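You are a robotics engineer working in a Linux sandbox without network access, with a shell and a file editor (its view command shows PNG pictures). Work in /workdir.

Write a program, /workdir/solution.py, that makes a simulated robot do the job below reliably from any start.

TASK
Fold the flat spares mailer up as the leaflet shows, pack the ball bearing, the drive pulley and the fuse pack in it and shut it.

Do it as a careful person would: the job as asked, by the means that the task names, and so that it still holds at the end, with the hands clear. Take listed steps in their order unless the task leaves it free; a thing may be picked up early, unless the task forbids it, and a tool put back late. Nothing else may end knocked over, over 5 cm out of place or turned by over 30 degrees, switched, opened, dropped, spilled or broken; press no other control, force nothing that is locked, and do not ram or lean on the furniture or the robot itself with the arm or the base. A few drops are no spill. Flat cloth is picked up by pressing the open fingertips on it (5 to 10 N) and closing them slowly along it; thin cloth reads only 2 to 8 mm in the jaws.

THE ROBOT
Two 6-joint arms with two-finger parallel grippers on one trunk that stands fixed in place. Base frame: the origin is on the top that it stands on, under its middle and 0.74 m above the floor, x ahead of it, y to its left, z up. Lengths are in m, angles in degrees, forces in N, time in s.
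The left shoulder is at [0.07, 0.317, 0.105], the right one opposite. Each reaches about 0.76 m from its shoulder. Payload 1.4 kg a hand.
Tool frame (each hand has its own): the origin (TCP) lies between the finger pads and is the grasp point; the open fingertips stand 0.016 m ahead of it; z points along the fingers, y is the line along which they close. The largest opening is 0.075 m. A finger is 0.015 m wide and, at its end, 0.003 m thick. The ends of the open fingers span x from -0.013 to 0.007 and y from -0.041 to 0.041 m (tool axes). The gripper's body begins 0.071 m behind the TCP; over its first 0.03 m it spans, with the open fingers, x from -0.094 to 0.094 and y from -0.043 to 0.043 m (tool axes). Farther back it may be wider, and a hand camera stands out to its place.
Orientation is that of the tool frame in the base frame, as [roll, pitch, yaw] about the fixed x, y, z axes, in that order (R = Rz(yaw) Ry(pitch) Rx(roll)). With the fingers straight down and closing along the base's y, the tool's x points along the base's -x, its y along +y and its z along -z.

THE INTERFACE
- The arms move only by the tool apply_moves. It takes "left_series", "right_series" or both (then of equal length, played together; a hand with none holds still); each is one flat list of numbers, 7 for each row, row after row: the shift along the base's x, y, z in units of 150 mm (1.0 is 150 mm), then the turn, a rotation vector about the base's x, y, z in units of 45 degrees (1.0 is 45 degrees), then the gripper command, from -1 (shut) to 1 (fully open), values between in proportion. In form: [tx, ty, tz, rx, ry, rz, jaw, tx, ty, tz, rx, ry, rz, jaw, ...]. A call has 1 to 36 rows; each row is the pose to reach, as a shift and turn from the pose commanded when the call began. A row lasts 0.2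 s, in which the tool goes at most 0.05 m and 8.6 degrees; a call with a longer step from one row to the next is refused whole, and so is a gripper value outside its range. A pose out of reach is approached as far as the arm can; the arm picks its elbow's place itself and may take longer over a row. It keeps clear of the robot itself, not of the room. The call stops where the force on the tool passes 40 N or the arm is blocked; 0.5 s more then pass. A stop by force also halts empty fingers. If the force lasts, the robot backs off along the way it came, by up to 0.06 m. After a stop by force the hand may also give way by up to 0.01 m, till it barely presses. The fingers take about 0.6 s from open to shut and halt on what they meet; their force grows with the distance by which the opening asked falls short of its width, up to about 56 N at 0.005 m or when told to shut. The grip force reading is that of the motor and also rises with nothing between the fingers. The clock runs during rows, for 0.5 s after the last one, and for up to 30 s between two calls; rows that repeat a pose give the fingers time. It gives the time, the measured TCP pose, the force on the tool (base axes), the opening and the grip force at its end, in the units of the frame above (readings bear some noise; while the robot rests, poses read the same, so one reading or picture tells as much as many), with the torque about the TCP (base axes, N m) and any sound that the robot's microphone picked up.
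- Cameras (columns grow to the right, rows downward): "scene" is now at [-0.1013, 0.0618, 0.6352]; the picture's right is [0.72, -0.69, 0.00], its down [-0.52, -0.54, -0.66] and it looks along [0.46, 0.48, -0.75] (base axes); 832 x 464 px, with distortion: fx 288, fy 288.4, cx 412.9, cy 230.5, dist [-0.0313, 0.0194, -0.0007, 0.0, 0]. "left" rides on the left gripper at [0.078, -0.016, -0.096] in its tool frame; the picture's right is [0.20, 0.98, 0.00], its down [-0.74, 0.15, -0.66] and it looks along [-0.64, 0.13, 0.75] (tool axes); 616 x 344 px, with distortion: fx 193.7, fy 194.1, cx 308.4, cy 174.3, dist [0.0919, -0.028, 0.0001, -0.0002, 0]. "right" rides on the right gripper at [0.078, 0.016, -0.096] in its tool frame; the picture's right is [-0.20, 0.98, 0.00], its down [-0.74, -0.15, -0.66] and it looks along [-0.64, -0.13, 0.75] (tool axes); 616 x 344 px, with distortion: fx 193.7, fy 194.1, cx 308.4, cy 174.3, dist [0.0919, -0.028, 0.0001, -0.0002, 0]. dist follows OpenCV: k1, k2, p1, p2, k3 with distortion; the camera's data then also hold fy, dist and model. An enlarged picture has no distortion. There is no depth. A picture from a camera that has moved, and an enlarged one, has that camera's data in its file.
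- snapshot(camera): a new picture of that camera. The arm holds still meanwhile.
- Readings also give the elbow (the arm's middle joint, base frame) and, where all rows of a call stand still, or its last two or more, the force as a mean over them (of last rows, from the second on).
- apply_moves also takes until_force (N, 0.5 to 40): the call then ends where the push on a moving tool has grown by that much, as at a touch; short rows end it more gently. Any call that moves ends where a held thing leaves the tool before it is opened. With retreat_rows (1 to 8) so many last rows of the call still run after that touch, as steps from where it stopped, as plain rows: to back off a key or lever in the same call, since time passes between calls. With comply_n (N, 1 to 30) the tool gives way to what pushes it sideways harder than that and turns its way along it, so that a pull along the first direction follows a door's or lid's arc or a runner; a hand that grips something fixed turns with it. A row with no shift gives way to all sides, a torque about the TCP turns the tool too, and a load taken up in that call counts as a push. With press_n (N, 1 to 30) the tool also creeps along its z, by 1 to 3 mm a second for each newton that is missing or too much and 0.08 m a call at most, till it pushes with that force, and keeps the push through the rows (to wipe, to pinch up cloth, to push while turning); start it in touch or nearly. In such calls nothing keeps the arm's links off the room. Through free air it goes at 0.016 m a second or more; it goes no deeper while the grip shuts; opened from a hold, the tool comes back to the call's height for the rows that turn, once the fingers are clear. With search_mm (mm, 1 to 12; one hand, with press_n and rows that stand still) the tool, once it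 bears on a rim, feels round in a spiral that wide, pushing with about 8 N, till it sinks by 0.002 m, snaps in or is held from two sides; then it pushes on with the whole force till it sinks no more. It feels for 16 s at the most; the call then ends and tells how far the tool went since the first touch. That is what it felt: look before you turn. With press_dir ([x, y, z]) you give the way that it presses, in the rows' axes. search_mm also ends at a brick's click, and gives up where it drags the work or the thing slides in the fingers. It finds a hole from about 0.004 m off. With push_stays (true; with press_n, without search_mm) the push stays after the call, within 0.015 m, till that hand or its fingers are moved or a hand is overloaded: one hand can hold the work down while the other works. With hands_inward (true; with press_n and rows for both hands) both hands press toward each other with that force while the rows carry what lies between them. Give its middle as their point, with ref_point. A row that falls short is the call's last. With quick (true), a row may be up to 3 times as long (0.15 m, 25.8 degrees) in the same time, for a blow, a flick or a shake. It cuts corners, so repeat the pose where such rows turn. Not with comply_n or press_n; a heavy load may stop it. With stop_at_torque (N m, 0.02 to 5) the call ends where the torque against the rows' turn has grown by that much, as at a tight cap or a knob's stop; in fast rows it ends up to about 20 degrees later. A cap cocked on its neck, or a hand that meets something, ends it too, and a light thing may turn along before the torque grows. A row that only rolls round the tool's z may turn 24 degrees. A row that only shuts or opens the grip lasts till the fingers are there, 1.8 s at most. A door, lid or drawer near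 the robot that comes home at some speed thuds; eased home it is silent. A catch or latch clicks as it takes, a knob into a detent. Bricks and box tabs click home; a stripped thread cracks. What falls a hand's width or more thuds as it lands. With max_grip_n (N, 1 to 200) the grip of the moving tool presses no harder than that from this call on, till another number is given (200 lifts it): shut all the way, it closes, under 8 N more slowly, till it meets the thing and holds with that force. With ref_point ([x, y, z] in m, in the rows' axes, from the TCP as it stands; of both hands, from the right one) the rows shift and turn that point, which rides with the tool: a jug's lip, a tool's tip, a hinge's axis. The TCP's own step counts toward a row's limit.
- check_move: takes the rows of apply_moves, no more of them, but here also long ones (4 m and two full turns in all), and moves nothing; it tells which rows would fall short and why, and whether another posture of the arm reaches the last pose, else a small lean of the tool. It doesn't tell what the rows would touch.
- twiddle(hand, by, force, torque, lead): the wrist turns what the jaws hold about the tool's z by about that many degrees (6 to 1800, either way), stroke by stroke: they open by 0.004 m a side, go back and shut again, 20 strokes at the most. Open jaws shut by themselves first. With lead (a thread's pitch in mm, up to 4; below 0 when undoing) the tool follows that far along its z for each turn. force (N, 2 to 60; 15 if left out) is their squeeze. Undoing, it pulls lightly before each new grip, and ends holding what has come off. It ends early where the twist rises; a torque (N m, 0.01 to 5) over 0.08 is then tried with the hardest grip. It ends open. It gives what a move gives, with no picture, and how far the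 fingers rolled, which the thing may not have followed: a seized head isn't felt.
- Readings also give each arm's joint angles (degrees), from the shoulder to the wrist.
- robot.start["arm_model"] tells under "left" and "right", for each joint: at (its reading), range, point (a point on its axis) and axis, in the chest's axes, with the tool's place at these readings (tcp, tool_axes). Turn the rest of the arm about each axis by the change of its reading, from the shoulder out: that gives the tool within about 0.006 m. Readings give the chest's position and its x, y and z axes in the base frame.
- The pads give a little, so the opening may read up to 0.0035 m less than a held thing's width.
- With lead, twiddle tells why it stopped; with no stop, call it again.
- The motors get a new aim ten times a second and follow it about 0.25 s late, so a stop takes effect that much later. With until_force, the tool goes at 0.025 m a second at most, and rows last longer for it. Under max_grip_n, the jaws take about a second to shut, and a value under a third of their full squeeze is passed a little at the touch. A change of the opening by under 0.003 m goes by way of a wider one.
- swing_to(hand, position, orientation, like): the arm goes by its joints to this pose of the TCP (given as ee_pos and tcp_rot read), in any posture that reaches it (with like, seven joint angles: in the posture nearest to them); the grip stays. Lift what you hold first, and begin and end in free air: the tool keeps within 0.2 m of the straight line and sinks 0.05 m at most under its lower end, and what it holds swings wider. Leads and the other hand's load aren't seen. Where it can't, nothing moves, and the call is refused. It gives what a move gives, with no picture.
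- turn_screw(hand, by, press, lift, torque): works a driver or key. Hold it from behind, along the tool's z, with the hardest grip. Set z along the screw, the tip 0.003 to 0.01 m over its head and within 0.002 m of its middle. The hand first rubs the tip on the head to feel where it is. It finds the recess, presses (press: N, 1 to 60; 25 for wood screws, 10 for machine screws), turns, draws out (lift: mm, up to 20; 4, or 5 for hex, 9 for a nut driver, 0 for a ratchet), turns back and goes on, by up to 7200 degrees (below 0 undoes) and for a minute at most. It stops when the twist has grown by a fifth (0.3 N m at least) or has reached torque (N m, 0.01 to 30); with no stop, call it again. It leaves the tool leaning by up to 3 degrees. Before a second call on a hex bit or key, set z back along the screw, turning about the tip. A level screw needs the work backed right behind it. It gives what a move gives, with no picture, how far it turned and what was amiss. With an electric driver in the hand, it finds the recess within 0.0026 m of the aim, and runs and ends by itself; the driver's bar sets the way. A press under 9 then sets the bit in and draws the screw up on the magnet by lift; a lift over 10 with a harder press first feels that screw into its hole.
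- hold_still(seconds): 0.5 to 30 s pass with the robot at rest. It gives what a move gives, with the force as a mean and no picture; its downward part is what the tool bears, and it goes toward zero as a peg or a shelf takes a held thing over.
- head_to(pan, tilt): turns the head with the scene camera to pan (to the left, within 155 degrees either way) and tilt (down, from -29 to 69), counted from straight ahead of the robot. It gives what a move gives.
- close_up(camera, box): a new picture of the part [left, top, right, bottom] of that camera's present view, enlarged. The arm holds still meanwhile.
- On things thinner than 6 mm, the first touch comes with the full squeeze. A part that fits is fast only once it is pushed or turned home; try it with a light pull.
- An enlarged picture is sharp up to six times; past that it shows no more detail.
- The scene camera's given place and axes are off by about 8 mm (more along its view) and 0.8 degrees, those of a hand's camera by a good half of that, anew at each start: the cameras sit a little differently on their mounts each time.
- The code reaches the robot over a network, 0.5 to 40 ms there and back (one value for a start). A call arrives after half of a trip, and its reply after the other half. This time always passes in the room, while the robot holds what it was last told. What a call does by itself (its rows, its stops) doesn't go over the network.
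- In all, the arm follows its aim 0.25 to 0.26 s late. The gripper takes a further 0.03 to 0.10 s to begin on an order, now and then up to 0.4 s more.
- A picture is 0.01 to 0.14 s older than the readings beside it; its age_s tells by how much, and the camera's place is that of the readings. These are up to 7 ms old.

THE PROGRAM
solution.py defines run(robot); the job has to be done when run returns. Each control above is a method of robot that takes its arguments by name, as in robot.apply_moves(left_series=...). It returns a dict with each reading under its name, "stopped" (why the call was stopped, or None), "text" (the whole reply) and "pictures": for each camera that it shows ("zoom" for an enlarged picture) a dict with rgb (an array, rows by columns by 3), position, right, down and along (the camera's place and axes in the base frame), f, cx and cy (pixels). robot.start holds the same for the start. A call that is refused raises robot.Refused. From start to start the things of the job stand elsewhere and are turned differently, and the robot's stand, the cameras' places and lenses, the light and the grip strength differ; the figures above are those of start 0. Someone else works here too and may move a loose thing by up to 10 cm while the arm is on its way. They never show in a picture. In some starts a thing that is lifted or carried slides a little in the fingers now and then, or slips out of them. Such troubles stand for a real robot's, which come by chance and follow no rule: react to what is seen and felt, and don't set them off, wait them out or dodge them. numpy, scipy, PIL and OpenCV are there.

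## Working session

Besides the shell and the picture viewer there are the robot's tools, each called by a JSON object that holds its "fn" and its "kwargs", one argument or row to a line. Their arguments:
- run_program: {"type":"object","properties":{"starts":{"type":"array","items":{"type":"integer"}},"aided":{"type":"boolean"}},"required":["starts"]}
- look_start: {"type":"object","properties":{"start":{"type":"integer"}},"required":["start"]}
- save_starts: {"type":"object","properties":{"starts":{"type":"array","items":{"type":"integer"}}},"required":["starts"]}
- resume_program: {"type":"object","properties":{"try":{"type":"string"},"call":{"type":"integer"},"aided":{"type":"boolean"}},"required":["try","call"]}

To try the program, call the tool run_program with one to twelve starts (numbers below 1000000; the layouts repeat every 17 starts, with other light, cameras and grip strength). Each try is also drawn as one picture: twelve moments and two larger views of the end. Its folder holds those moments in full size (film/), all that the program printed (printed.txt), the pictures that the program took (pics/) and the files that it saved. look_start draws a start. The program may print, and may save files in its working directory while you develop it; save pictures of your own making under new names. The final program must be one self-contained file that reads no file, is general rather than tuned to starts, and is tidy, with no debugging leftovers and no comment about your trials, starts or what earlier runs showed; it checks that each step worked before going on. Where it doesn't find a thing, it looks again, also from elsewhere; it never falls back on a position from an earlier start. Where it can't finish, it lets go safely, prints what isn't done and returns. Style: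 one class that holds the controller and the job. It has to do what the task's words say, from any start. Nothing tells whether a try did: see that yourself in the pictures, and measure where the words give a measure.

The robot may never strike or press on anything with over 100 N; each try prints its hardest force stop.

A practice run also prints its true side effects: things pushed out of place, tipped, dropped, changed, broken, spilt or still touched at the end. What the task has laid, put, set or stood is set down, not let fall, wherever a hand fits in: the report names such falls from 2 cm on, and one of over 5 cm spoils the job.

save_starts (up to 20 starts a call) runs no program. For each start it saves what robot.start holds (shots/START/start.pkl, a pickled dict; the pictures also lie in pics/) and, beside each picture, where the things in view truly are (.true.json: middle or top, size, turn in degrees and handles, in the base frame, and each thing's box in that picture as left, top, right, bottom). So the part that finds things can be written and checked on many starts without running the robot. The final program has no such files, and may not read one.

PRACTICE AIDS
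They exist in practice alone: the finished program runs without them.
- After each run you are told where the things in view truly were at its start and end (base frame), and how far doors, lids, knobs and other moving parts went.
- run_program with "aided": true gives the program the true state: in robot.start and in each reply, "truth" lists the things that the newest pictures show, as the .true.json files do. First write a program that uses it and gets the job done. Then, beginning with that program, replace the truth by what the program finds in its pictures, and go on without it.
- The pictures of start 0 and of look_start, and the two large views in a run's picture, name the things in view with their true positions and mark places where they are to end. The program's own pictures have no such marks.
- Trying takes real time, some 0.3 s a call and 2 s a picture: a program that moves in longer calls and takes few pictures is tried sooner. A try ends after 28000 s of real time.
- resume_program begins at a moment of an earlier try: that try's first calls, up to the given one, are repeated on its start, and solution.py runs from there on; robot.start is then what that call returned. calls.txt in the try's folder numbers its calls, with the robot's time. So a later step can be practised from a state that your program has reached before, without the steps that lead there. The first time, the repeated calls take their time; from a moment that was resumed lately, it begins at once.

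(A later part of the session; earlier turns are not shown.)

```bash
cd /workdir; ls; wc -l src/*.py
```

```text
dev
pics
runs
shots
solution.py
src
start0
view
  347 src/a_head.py
  115 src/a_track.py
   94 src/a_view.py
  379 src/b_ctrl.py
  197 src/c_bench.py
  117 src/c_blank.py
  304 src/d_fold.py
  238 src/f_job.py
 1791 total
```

```bash
cd /workdir; cat src/a_head.py; cat src/b_ctrl.py
```

```text
"""Folds the spares mailer, packs the three parts and shuts it.

Lengths are in mm, angles in degrees, forces in N. The box frame has its origin
on the bench under the middle of the base panel, x to the mailer's right and
y toward the lid. A hand's pose is that of the point between its fingertips.
"""
import re
from contextlib import suppress
from itertools import zip_longest

import cv2
import numpy as np
from scipy.ndimage import find_objects, gaussian_filter, map_coordinates, maximum_filter
from scipy.optimize import least_squares
from scipy.spatial import ConvexHull
from scipy.spatial.transform import Rotation


def vec(*values):
    return np.array(values, float)


HANDS = ('left', 'right')
SIDE = {'left': -1, 'right': 1}
OTHER = {'left': 'right', 'right': 'left'}
ARM_BASE = {'left': vec(60, 300, 105), 'right': vec(60, -300, 105)}
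REST_SPOT = {hand: base + (185, 0, 0) for hand, base in ARM_BASE.items()}
JOINT_MIN = vec(-148, -88, 2, -88, -88, -118)
JOINT_MAX = vec(148, 118, 175, 88, 88, 118)
JOINT_STIFFNESS = vec(80, 80, 80, 10, 10, 10) * 1e3      # N mm / rad
# How far a joint lags behind its command, going down and going up.
JOINT_LAG = np.array([(-0.42, -0.92, -1.06, -0.83, -0.8, -0.83), (0.36, 0.83, 0.74, 0.63, 0.85, 0.65)])
JOINT_PLAY = vec(0.21, 0.03, 0.02, 0.07, 0.12, 0.05)
LINK_FLEX = 0.08                                        # give beyond the motors, as a share of theirs
FLANGE_TO_TOOL = np.array([[0, 0, 1.], [0, 1, 0], [-1, 0, 0]])
WRIST_TO_TIP = vec(182.3, 0, -44)
LINKS = [(2, (20, 0, 0)), (1, (0, 0, 264)), (1, (245, 0, 60)), (1, (74, 0, 0)), (2, (0, 0, 0)), (0, WRIST_TO_TIP)]
HAND_WEIGHT, HAND_CENTRE = vec(0, 0, -10), vec(-44, 0, -110)
TCP_TO_TIP = vec(0, 0, 16)
OPEN = 75.0
GRIP_POINT = vec(-3, 0, 0)
# Spread of an arm's errors: joint zeros, base shift and tilt, camera shift and tilt.
ERROR_SPREAD = vec(2, 2, 2, 4, 3, 3, 12, 12, 12, 1, 1, 1, 4, 4, 4, .5, .5, .5)

CARD = 3.2
HALF_OUTLINE = [(33, -168.4), (34.6, -171.2), (66, -171.2), (67.6, -168.4), (86.2, -168.4),
                (86.2, -124.7), (128, -124.7), (138.1, -105.5), (138.1, -66), (139.7, -66),
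                (139.7, 66), (138.1, 66), (138.1, 100.3), (128, 119.6), (95.3, 119.6),
                (94.5, 123.9), (103, 129.3), (112, 140.5), (127.2, 166.3), (127.2, 222.3),
                (87.8, 237.7), (87.5, 245.2), (82.4, 245.2), (70.5, 285)]
OUTLINE = np.array([(x, y, CARD) for x, y in HALF_OUTLINE]
                   + [(-x, y, CARD) for x, y in HALF_OUTLINE[::-1]])
CUTOUTS = [np.array([(side * x, y, CARD) for x, y in ((x0, y0), (x0, y1), (x1, y1), (x1, y0))][::side])
           for x0, x1, y0, y1 in ((32, 69, -65.2, -60.9), (93.2, 95.3, -117, -69), (91.6, 95.3, 69, 117))
           for side in (1, -1)]
# Each panel's parent, a point on its crease in the flat blank, and the heading from crease to panel.
CREASES = {'front': ('base', 0, -69.1, -90), 'top': ('front', 0, -117.2, -90), 'inner': ('top', 0, -123.9, -90),
           'back': ('base', 0, 69.1, 90), 'lid': ('back', 0, 117.2, 90), 'flap': ('lid', 0, 245.2, 90),
           'left side': ('base', -91.5, 0, 180), 'right side': ('base', 91.5, 0, 0),
           'left wing': ('lid', -87, 180, 180), 'right wing': ('lid', 87, 180, 0),
           'left front ear': ('left side', -117, -65.7, -90), 'right front ear': ('right side', 117, -65.7, -90),
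           'left back ear': ('left side', -117, 65.7, 90), 'right back ear': ('right side', 117, 65.7, 90)}
# Panel outlines, anticlockwise: the right halves of those in the middle, and those on the right.
MIDDLE_PANELS = {'base': [(91.5, -69.1), (91.5, 69.1)], 'front': [(93.2, -117.2), (93.2, -69.1)],
                 'top': [(89.1, -123.9), (89.1, -117.2)], 'inner': [*HALF_OUTLINE[:5], (86.2, -123.9)],
                 'back': [(91.6, 69.1), (91.6, 117.2)], 'lid': [(87.5, 117.2), (87.5, 245.2)],
                 'flap': [(82.4, 245.2), (70.5, 285)]}
RIGHT_PANELS = {'side': [(91.5, -66), (139.7, -66), (139.7, 66), (91.5, 66)],
                'wing': [(87.5, 122.8), *HALF_OUTLINE[15:21]],
                'front ear': [(95.3, -124.7), (128, -124.7), (138.1, -105.5), (138.1, -66), (95.3, -66)],
                'back ear': [(95.3, 66), (138.1, 66), (138.1, 100.3), (128, 119.6), (95.3, 119.6)]}
PANELS = {**{name: half + [(-x, y) for x, y in half[::-1]] for name, half in MIDDLE_PANELS.items()},
          **{f'{hand} {name}': [(side * x, y) for x, y in corners[::side]]
             for name, corners in RIGHT_PANELS.items() for hand, side in SIDE.items()}}
STANDING_SIDES = {hand + ' side': (55, 95) for hand in HANDS}
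BLANK_MIDDLE = vec(0, 57, 0)
WORK_SPOT = vec(280, 15, -90)       # x, y, yaw: both hands reach it and the head sees into the box
# Where something stands at the far right of that spot, each step has its own to get past it.
TIGHT_SPOTS = {'blank': (247, 114, -91), 'right back ear': (222, 95, -80), 'right front ear': (260, 80, -81),
               'left back ear': (240, 70, -81), 'left front ear': (240, 70, -81), 'front': (255, 88, -74),
               'back': (222, 80, -78), 'wings up': (175, 20, -90), 'wings over': (190, 60, -82), 'tray': (220, 30, -82)}
HEAD_POSE = dict(pan=10.0, tilt=58.0)
# x, y, z in the box frame, then turn, lean and heading of the lean
CALIBRATION_POSES = [(120, 0, 70, 50, 15, 60), (100, -50, 70, -15, 10, 60), (120, -20, 80, 0, 35, 90),
                     (150, 50, 70, 25, 50, 90), (140, 60, 120, 60, 40, 80), (130, 110, 100, 90, 20, 45),
                     (120, 170, 90, 120, 25, 70), (120, 50, 50, 125, 15, 80)]


class Failed(Exception):
    """A step of the job could not be done."""


# ---------------------------------------------------------------- geometry

def norm(v):
    return np.linalg.norm(v, axis=-1)


def unit(v):
    return v / (norm(v)[..., None] + 1e-12)


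def wrap(angle):
    return (angle + 180) % 360 - 180


def heading(v):
    return np.degrees(np.arctan2(v[1], v[0]))


def rot(x=0.0, y=0.0, z=0.0):
    """Rotation matrix of a rotation vector."""
    return cv2.Rodrigues(np.radians(vec(x, y, z)))[0]


def rotvec(matrix):
    return np.degrees(Rotation.from_matrix(matrix[:3, :3]).as_rotvec())


def frame(origin=(0, 0, 0), axes=np.eye(3)):
    pose = np.eye(4)
    pose[:3, :3], pose[:3, 3] = axes, origin
    return pose


def nudge(six):
    return frame(six[:3], rot(*six[3:6]))


def flat_frame(place):
    return frame((place[0], place[1], 0), rot(z=place[2]))


def apply(pose, points):
    return np.asarray(points, float) @ pose[:3, :3].T + pose[:3, 3]


def between(a, b):
    """The nudge that takes pose a to pose b."""
    step = np.linalg.inv(a) @ b
    return np.append(step[:3, 3], rotvec(step))


def pointing(turn=0.0, lean=0.0, toward=0.0):
    """Tool axes: fingers down and turned about the vertical, then leant to point toward a heading."""
    return rot(z=toward) @ rot(y=-lean) @ rot(z=turn - toward) @ np.diag([-1.0, 1, -1])


def folding(panel, angles):
    """Takes a panel's points from the flat blank to where they are with the creases at these angles."""
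    if panel == 'base':
        return np.eye(4)
    parent, x, y, outward = CREASES[panel]
    pivot, axis = vec(x, y, CARD / 2), rot(z=outward) @ (0, -1, 0)
    return folding(parent, angles) @ frame(pivot, rot(*angles[panel] * axis)) @ frame(-pivot)


def along_polygon(corners, step):
    """Points spread along a closed polygon, with the polygon's direction at each."""
    points, directions = [], []
    for a, b in zip(corners, np.roll(corners, -1, 0)):
        count = int(norm(b - a) / step)
        points += [a + (b - a) * (i + 0.5) / count for i in range(count)]
        directions += [unit(b - a)] * count
    return np.array(points), np.array(directions)


def arm_chain(hand, q):
    """A point on each joint's axis, the axes, and the nominal fingertip pose at joint angles q."""
    point, axes, pivots, spindles = ARM_BASE[hand], np.eye(3), [], []
    for angle, (spindle, link) in zip(q - (0, 0, 90, 0, 0, 0), LINKS):
        pivots.append(point)
        spindles.append(axes[:, spindle])
        axes = axes @ rot(*angle * np.eye(3)[spindle])
        point = point + axes @ link
    return np.array(pivots), np.array(spindles), frame(point, axes @ FLANGE_TO_TOOL)


def forward(hand, q):
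    return arm_chain(hand, q)[2]


def tcp_pose(hand, q):
    return forward(hand, q.clip(JOINT_MIN + 0.2, JOINT_MAX - 0.2)) @ frame(-TCP_TO_TIP)


def inverse(hand, pose):
    """Nominal joint angles of a fingertip pose; out of reach, the elbow comes out below its range."""
    axes = pose[:3, :3] @ FLANGE_TO_TOOL.T
    wrist = pose[:3, 3] - axes @ WRIST_TO_TIP - ARM_BASE[hand]
    m = rot(z=-heading(wrist)) @ axes
    pitch = np.arctan2(-m[2, 0], m[0, 0])
    out, up = norm(wrist[:2]) - 20 - 74 * np.cos(pitch), wrist[2] + 74 * np.sin(pitch)
    a, b, d = 264, np.hypot(245, 60), np.hypot(out, up)
    shoulder = np.arctan2(out, up) - np.arccos(np.clip((a * a + d * d - b * b) / (2 * a * d), -1, 1))
    elbow = np.pi - np.arccos(np.clip((a * a + b * b - d * d) / (2 * a * b), -1, 1)) + np.arctan2(60, 245)
    if d > a + b - 3:
        elbow = 0.0
    return np.append(heading(wrist), np.degrees([
        shoulder, elbow, pitch - shoulder - elbow + np.pi / 2,
        np.arcsin(np.clip(m[1, 0], -1, 1)), np.arctan2(-m[1, 2], m[1, 1])]))


def joint_margin(q):
    return min((q - JOINT_MIN).min(), (JOINT_MAX - q).min())


def levers(hand, q, at):
    """How the tool point `at` moves for a radian of each joint."""
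    pivots, spindles, pose = arm_chain(hand, q)
    return np.cross(spindles, apply(pose, at) - pivots)


def deflection(hand, q, force, at):
    """How far the motors give under a force at the tool point `at`."""
    return np.degrees(levers(hand, q, at) @ force / JOINT_STIFFNESS)


def sag(hand, q):
    """How far the links bend, unseen by the motors, under the hand's weight."""
    return LINK_FLEX * deflection(hand, q, HAND_WEIGHT, HAND_CENTRE)


def base_shift(hand, errors):
    return frame(ARM_BASE[hand]) @ nudge(errors[6:12]) @ frame(-ARM_BASE[hand])


def arm_pose(hand, q, errors, play=0.0):
    """Fingertip pose of an arm with these errors; `play` tells which way each motor bears."""
    return base_shift(hand, errors) @ forward(hand, q + errors[:6] + sag(hand, q) - JOINT_PLAY * play)


# ---------------------------------------------------------------- pictures

def project(view, points, pose=None):
    """Pixels of points in a view; those behind the camera land far outside the picture."""
    local = apply(np.linalg.inv(view['pose'] if pose is None else pose), points)
    xy = local[..., :2] / np.maximum(local[..., 2:], 1e-3)
    r2 = np.minimum((xy ** 2).sum(-1, keepdims=True), 3.2)
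    return view['centre'] + view['focal'] * xy * (1 + view['dist'][0] * r2 + view['dist'][1] * r2 ** 2)


def in_picture(view, pixels, border=4):
    return ((pixels > border) & (pixels < vec(*view['rgb'].shape[1::-1]) - 1 - border)).all(-1)


def sample(image, pixels):
    return map_coordinates(image, [pixels[..., 1], pixels[..., 0]], order=1, mode='nearest')


def edge_normals(view, points, directions, pose=None):
    """Pixels of edge points and their normals, outward for an anticlockwise outline seen from above."""
    pixels = project(view, points, pose)
    tangents = unit(project(view, points + directions, pose) - pixels)
    return pixels, tangents[:, ::-1] * (-1, 1)


def steepest_drop(image, pixels, normals, reach):
    """Where the image falls most along each normal, and by how much."""
    offsets = np.arange(-reach - 2, reach + 2.01, 0.25)
    values = sample(image, pixels[:, None] + offsets[:, None] * normals[:, None])
    drops = values[:, :-8] - values[:, 8:]
    return pixels + offsets[4:-4][drops.argmax(1), None] * normals, drops.max(1)


def fit_outline(view, camera_in_box, spread, reaches):
    """Fits the flat blank's outline over the unknowns of camera_in_box(unknowns).

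    Gives the unknowns, their covariance and the number of outline points that match.
    """
    points, directions = map(np.vstack, zip(*[along_polygon(cut, 4) for cut in [OUTLINE, *CUTOUTS]]))
    brown = cv2.GaussianBlur(view['rgb'][..., 0] - view['rgb'][..., 2], (0, 0), 0.8)
    grey = view['rgb'].mean(-1)
    x = np.zeros(len(spread))
    for reach in reaches:
        pixels, normals = edge_normals(view, points, directions, camera_in_box(x))
        edges, drops = steepest_drop(brown, pixels, normals, reach)
        good = (drops > 12) & in_picture(view, pixels)
        good &= sample(grey, edges + 5 * normals) > 0.5 * sample(grey, edges - 4 * normals)
        spacing = norm(project(view, points + directions, camera_in_box(x)) - pixels)
        normals *= np.sqrt(spacing.clip(0, 1))[:, None]

        def misfit(x):
            gaps = (project(view, points[good], camera_in_box(x)) - edges[good]) * normals[good]
            return np.append(gaps.sum(1), 0.3 * x / spread)

        fit = least_squares(misfit, x, loss='cauchy', f_scale=reach / 6, x_scale=spread, max_nfev=15)
        x = fit.x
    covariance = np.linalg.inv(3 * fit.jac.T @ fit.jac + np.diag(spread ** -2.0))
    return x, covariance, int((abs(fit.fun[:-len(x)]) < 0.8).sum())


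MAP_STEP = 4.0
MAP_GRID = np.stack(np.meshgrid(np.arange(-200, 760, MAP_STEP), np.arange(-860, 860, MAP_STEP)), -1)


def to_map(points):
    return np.round((np.asarray(points)[..., :2] - MAP_GRID[0, 0]) / MAP_STEP).astype(np.int32)


def plan_view(view, grid, height):
    """The picture laid onto a level grid of points, black where it doesn't reach."""
    pixels = project(view, np.dstack([grid, np.full(grid.shape[:2], height)])).astype(np.float32)
    return cv2.remap(view['rgb'], pixels.clip(-9, 9999), None, cv2.INTER_LINEAR)


def search_blank(view):
    """Rough place of the flat blank: where its outline best parts brown from not brown."""
    plan = plan_view(view, MAP_GRID, CARD)
    seen = plan.sum(-1) > 0
    brown = np.log((plan[..., :2].min(-1) + 20) / (plan[..., 2] + 20))
    brown = np.where(seen, brown - np.percentile(brown[seen], 25), 0.1).clip(0, 0.35).astype(np.float32)
    best = (-np.inf, None)
    for yaw in range(-180, 180, 4):
        corners = ((OUTLINE - BLANK_MIDDLE) @ rot(z=yaw).T)[:, :2] / MAP_STEP + 70
        shape = cv2.fillPoly(np.zeros((141, 141), np.float32), [np.round(corners).astype(np.int32)], 1)
        score = cv2.filter2D(brown, -1, 1.03 * shape - cv2.GaussianBlur(shape, (0, 0), 3),
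                             borderType=cv2.BORDER_REPLICATE)
        if score.max() > best[0]:
            middle = MAP_GRID.reshape(-1, 2)[score.argmax()]
            best = (score.max(), vec(*(middle - (rot(z=yaw) @ BLANK_MIDDLE)[:2]), yaw))
    return best[1]


def find_fingertips(view, mount, opening):
    """Tool points and pixels of the two fingertips' corners in a hand camera's picture."""
    light = cv2.GaussianBlur(view['rgb'].max(-1), (0, 0), 0.7)
    found = []
    for side in (-1, 1):
        corner = vec(5, side * (opening / 2 + 1), 0)
        tip, root = project(view, [corner, corner + (-6, 6 * side, -42)], mount)
< truncated lines 332-457 >
...  else:
                q = self.solve(hand, start[:3, 3] + share * shift, rot(*share * turn) @ start[:3, :3],
                               self.point[hand])
            return q, jaw0 + share * (jaw - jaw0), force0 + share * (force - force0)

        return int(np.ceil(max(need))), at

    def lead(self, hand):
        """Joint command that brings the soft, rubbing joints to their aim with the wanted push."""
        way, (below, above) = self.way[hand], self.lag[hand] + self.trim[hand]
        friction = (above + below) / 2 + way * ((above - below) / 2 + JOINT_PLAY)
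        return self.aim[hand] + friction + (1 + LINK_FLEX) * self.bend(hand)

    def move(self, **paths):
        """Moves the hands along their paths (a leg, or a list of legs), leg by leg together."""
        paths = {hand: [path] if isinstance(path, dict) else path for hand, path in paths.items()}
        rows = {hand: [] for hand in paths}
        before = [dict(state) for state in (self.aim, self.jaw, self.force, self.way)]
        for legs in zip_longest(*paths.values(), fillvalue={}):
            try:
                plans = {hand: self.leg(hand, **leg) for hand, leg in zip(paths, legs)}
            except Failed:
                self.aim, self.jaw, self.force, self.way = before
                raise
            count = max(need for need, _ in plans.values())
            for hand, (_, at) in plans.items():
                for i in range(count):
                    q, self.jaw[hand], self.force[hand] = at((i + 1) / count)
                    self.way[hand] = (self.way[hand] + (q - self.aim[hand]) / 0.12).clip(-1, 1)
                    self.trim[hand] *= np.exp(-abs(q - self.aim[hand]).max() / 12)
                    self.aim[hand] = q
                    rows[hand].append((self.lead(hand), self.jaw[hand]))
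        self.send(rows)

    def go(self, hand, *path, **leg):
        self.move(**{hand: list(path) or leg})

    def ease(self, hand, *path):
        """Goes leg by leg, letting the soft joints and the card catch up after each."""
        for leg in path:
            self.go(hand, leg)

    def series(self, hand, rows):
        """Rows of joint commands and jaw openings, as the robot takes them."""
        origin, numbers = tcp_pose(hand, self.command[hand]), []
        for q, jaw in rows:
            pose = tcp_pose(hand, q)
            numbers += [*(pose - origin)[:3, 3] / 150, *rotvec(pose[:3, :3] @ origin[:3, :3].T) / 45,
                        np.clip(2 * jaw / OPEN - 1, -1, 1)]
        return [float(number) for number in numbers]

    def passable(self, hand, legs, jaw, margin=14):
        """Whether the arm can swing through these poses and keep a margin to the mast and to its own foot."""
        for body in (MAST[0], ARM_BASE[hand]):
            stops = [self.command[hand]]
            stops += [self.solve(hand, leg['to'] + margin * unit((body - leg['to']) * (1, 1, 0)), leg['axes'])
                      for leg in legs]
            rows = [(q, jaw) for a, b in zip(stops, stops[1:]) for q in np.linspace(a, b, 36 // len(legs))[1:]]
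            if 'would meet' in self.call('check_move', **{hand + '_series': self.series(hand, rows)})['text']:
                return False
        return True

    def berth(self, hand, start, end):
        """How far from what stands on the bench the hand keeps on its swing between two poses."""
        stops = [self.solve(hand, leg['to'], leg['axes']) for leg in (start, end)]
        return on_map(self.clear, np.vstack([apply(arm_pose(hand, q, self.errors[hand]), HAND_BULK)
                                             for q in np.linspace(*stops, 7)[1:]]))

    def send(self, rows):
        """Plays rows of joint commands and jaw openings, splitting those that are too long."""
        fine, last = [], {hand: self.command[hand] for hand in rows}
        for row in zip(*rows.values()):
            steps = [between(tcp_pose(hand, last[hand]), tcp_pose(hand, q)) for hand, (q, _) in zip(rows, row)]
            parts = 1 + int(max(max(norm(step[:3]) / 48, norm(step[3:]) / 8.3) for step in steps))
            fine += [{hand: (last[hand] + (q - last[hand]) * (i + 1) / parts, jaw)
                      for hand, (q, jaw) in zip(rows, row)} for i in range(parts)]
            last = {hand: q for hand, (q, _) in zip(rows, row)}
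        while fine:
            batch = fine[:36]
            reply = self.call('apply_moves', **{hand + '_series': self.series(hand, [row[hand] for row in batch])
                                                for hand in batch[0]})
            self.command.update({hand: q for hand, (q, _) in batch[-1].items()})
            gave_way = re.search(r'row (\d+).*held thing left', reply['stopped'] or '')
            if gave_way and not self.carrying:
                # Card that yields between the fingers ends a call too: take up the rows again.
                standing = {hand: (self.command[hand], self.jaw[hand]) for hand in HANDS}
                self.command, self.adrift = {hand: self.joints(hand) for hand in HANDS}, set(HANDS)
                return self.send({hand: [row.get(hand, standing[hand]) for row in fine[int(gave_way[1]) - 1:]]
                                  for hand in HANDS})
            if reply['stopped'] or 'out of reach' in reply['text']:
                self.adopt_reading()
                raise Failed(reply['stopped'] or 'a hand fell short of its path')
            fine = fine[36:]

    def settle(self, *hands, within=0.8):
        """Trims hands in free air onto their aim, learning how far each joint lags."""
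        for _ in range(3):
            rows = {}
            for hand in hands:
                q = self.joints(hand)
                miss = self.aim[hand] + JOINT_PLAY * self.way[hand] - q
                for joint in np.nonzero(abs(self.way[hand]) == 1)[0]:
                    side = int(self.way[hand][joint] > 0)
                    self.lag[hand][side, joint] += 0.15 * np.clip(miss[joint], -0.5, 0.5)
                    self.trim[hand][side, joint] += 0.85 * np.clip(miss[joint], -0.5, 0.5)
                if norm(self.tip(hand) - self.target(hand)[:3, 3]) > within:
                    self.way[hand] = np.where(abs(miss) > 0.1, np.sign(miss), self.way[hand])
                    rows[hand] = [(self.lead(hand), self.jaw[hand])] * 2
            if not rows:
                return
            self.send(rows)

    def lift(self, hand, height):
        """Legs that end a hand's push and raise it to this height at least."""
        x, y, z = self.target(hand)[:3, 3]
        return [dict(force=(0, 0, 0)), dict(to=vec(x, y, max(z, height)), speed=120)]

    def home(self, hand):
        return dict(to=REST_SPOT[hand], axes=pointing(), swing=True)

    def swing_round(self, hand, **leg):
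        """Swings to a pose, by way of the resting spot if the robot itself or anything else is in the direct way."""
        pose, home = self.target(hand), self.home(hand)
        direct = self.berth(hand, dict(to=pose[:3, 3], axes=pose[:3, :3]), leg) >= min(10, self.berth(hand, home, leg))
        self.go(hand, *[] if direct and self.passable(hand, [leg], self.opening(hand)) else [home], dict(leg, swing=True))

    def resting(self, hand):
        return norm(self.target(hand)[:3, 3] - REST_SPOT[hand]) < 1

    def rest(self, *hands):
        """Frees and lifts the hands and takes them out of the head camera's way."""
        for hand in sorted(hands or HANDS, key=lambda hand: -self.target(hand)[2, 3]):
            if self.opening(hand) > self.jaw[hand] + 4:
                self.go(hand, jaw=min(OPEN, self.opening(hand) + 20), rows=3)
            if not self.resting(hand):
                self.go(hand, *self.lift(hand, 70), dict(self.home(hand), point=(0, 0, 0)))
            if hand in self.adrift:
                self.anchor(hand)

    def let_go(self):
        """Puts back what is carried, ends all pushes and grips, and takes the hands away as far as it can."""
        spare = suppress(Failed, self.robot.Refused)
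        if self.carrying:
            hand, way_back = self.carrying
            with spare:
                if 25 < self.opening(hand) < 60:
                    self.go(hand, *self.lift(hand, 80), *way_back)
            self.carrying = None
        for hand in HANDS:
            with spare:
                self.go(hand, dict(force=(0, 0, 0)), dict(jaw=OPEN, rows=5))
        for hand in HANDS:
            pose = self.target(hand)
            back = dict(to=apply(pose, (0, 0, -55)), axes=pose[:3, :3], point=self.point[hand])
            if not self.resting(hand) and self.room(hand, [back]) > 0:
                with spare:
                    self.go(hand, back)
        for hand in 2 * sorted(HANDS, key=lambda hand: -self.target(hand)[2, 3]):
            with spare:
                self.rest(hand)

    def anchor(self, hand):
        """Rows count from the robot's own command; an absolute move makes that known again."""
        tcp = forward(hand, self.command[hand]) @ frame(-TCP_TO_TIP)
        self.call('swing_to', hand=hand, position=(tcp[:3, 3] / 1e3).tolist(),
                  orientation=Rotation.from_matrix(tcp[:3, :3]).as_euler('xyz', degrees=True).tolist())
        self.adrift.discard(hand)

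    # ------------------------------------------------------------ cameras

    def look(self, camera, box=None):
        """A new picture, with the camera's pose as well as it is known."""
        if box is None:
            picture = self.call('snapshot', camera=camera)['pictures'][camera]
        else:
            picture = self.call('close_up', camera=camera, box=[int(edge) for edge in box])['pictures']['zoom']
        axes = Rotation.from_matrix(np.array([picture[key] for key in ('right', 'down', 'along')]).T)
        told = frame(1e3 * vec(*picture['position']), axes.as_matrix())
        if camera == 'scene':
            pose = told @ nudge(self.head_error)
        else:
            self.mount[camera] = np.linalg.inv(self.read_pose(camera)) @ told
            pose = self.camera_pose(camera, self.joints(camera), self.play(camera), self.errors[camera])
        return dict(rgb=np.asarray(picture['rgb'], np.float32), told=told, pose=pose,
                    focal=vec(picture['f'], picture.get('fy', picture['f'])),
                    centre=vec(picture['cx'], picture['cy']), dist=picture.get('dist', (0, 0)))

    def camera_pose(self, hand, q, play, errors):
        return arm_pose(hand, q, errors, play) @ self.mount[hand] @ nudge(errors[12:18])

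    def turn_head(self, pan, tilt):
        self.call('head_to', pan=pan, tilt=tilt)
        self.overview = self.look('scene')

    def look_at(self, points):
        """An enlarged picture of these points from the head."""
        pixels = project(self.overview, points)
        size = vec(*self.overview['rgb'].shape[1::-1])
        half = size / 2 * np.clip(((np.ptp(pixels, axis=0) + 24) / size).max(), 1 / 6, 0.99)
        middle = np.clip((pixels.min(0) + pixels.max(0)) / 2, half, size - 1 - half)
        return self.look('scene', [*(middle - half), *(middle + half)])

    def locate_blank(self):
        """Finds the flat blank from the head, and the head camera's error with it."""
        self.overview = self.look('scene')
        rough = search_blank(self.overview)
        view = self.look_at(apply(flat_frame(rough), OUTLINE))
        x, _, matches = fit_outline(
            view, lambda x: np.linalg.inv(flat_frame(rough + x[6:])) @ view['told'] @ nudge(x),
            vec(6, 6, 10, 0.6, 0.6, 0.6, 30, 30, 6), (24, 16, 10, 6, 4, 3))
        if matches < 100:
            return False
        self.head_error, self.place = x[:6], rough + x[6:]
        self.overview['pose'] = self.overview['told'] @ nudge(self.head_error)
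        return True

    def sight_fingers(self, hand):
        """Finds the open fingertips in the hand's camera: they are what stays dark while the hand shifts."""
        spot, views = self.target(hand)[:3, 3], []
        for shift in ((14, 0, 10), (0, 14 * SIDE[hand], 10), (0, 0, 0)):
            self.go(hand, to=spot + shift, jaw=OPEN, rows=4)
            views.append(self.look(hand))
        view = dict(views[0], rgb=np.max([view['rgb'] for view in views], 0))
        tips = find_fingertips(view, self.mount[hand], self.opening(hand))
        self.note('tips', hand, [p - project(view, c, self.mount[hand]) for c, p in tips])  # DEV

        def misfit(error):
            mount = self.mount[hand] @ nudge(error)
            return np.append([project(view, corner, mount) - pixel for corner, pixel in tips], error / ERROR_SPREAD[12:])

        if len(tips) == 2: self.note('tipcost', least_squares(misfit, np.zeros(6)).cost)  # DEV
        if len(tips) == 2 and least_squares(misfit, np.zeros(6)).cost < 14:
            self.fingertips[hand] = [(dict(view, rgb=None), *tip) for tip in tips]

    def sight_blank(self, hand, limit=np.inf):
        """Measures the hand camera's pose on the flat blank and, if that is plausible, refits the arm's errors."""
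        if not self.fingertips[hand]:
            self.sight_fingers(hand)
        view = self.look(hand)
        guess, spread = np.linalg.inv(flat_frame(self.place)) @ view['pose'], vec(20, 20, 20, 6, 6, 6)
        fits = [fit_outline(view, lambda x: guess @ nudge(x), spread, reaches)
                for reaches in ((36, 24, 16, 10, 6, 4, 3), (10, 6, 4, 3))]
        self.note('sight', hand, *[a for fit in fits for a in fit[::2]])  # DEV
        fits = [fit for fit in fits if fit[2] >= 80 and norm(fit[0] / spread) < 1.8]
        if not fits:
            return False
        x, covariance, _ = max(fits, key=lambda fit: fit[2])
        weight = np.linalg.cholesky(np.linalg.inv(covariance + np.diag(vec(0.7, 0.7, 0.7, 0.2, 0.2, 0.2) ** 2))).T
        self.sightings[hand].append((self.joints(hand), self.play(hand), view['pose'] @ nudge(x), weight))
        self.fit_arm(hand, limit)
        return True

    def fit_arm(self, hand, limit):
        """Fits the arm's errors to the sightings that agree within `limit` standard errors. Gives their number."""
        def misses(errors):
            return np.array([weight @ between(seen, self.camera_pose(hand, q, play, errors))
                             for q, play, seen, weight in sightings])

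        def misfit(errors):
            mount = self.mount[hand] @ nudge(errors[12:])
            tips = [1.5 * (project(view, corner, mount) - pixel) for view, corner, pixel in self.fingertips[hand]]
            return np.concatenate([*misses(errors), *tips, errors / ERROR_SPREAD])

        sightings = list(self.sightings[hand])
        while True:
            self.errors[hand] = least_squares(misfit, 0 * ERROR_SPREAD, loss='soft_l1', f_scale=2,
                                              x_scale=ERROR_SPREAD, max_nfev=25).x
            if len(sightings) < 2 or norm(misses(self.errors[hand])).max() < limit:
                return len(sightings)
            del sightings[norm(misses(self.errors[hand])).argmax()]
```

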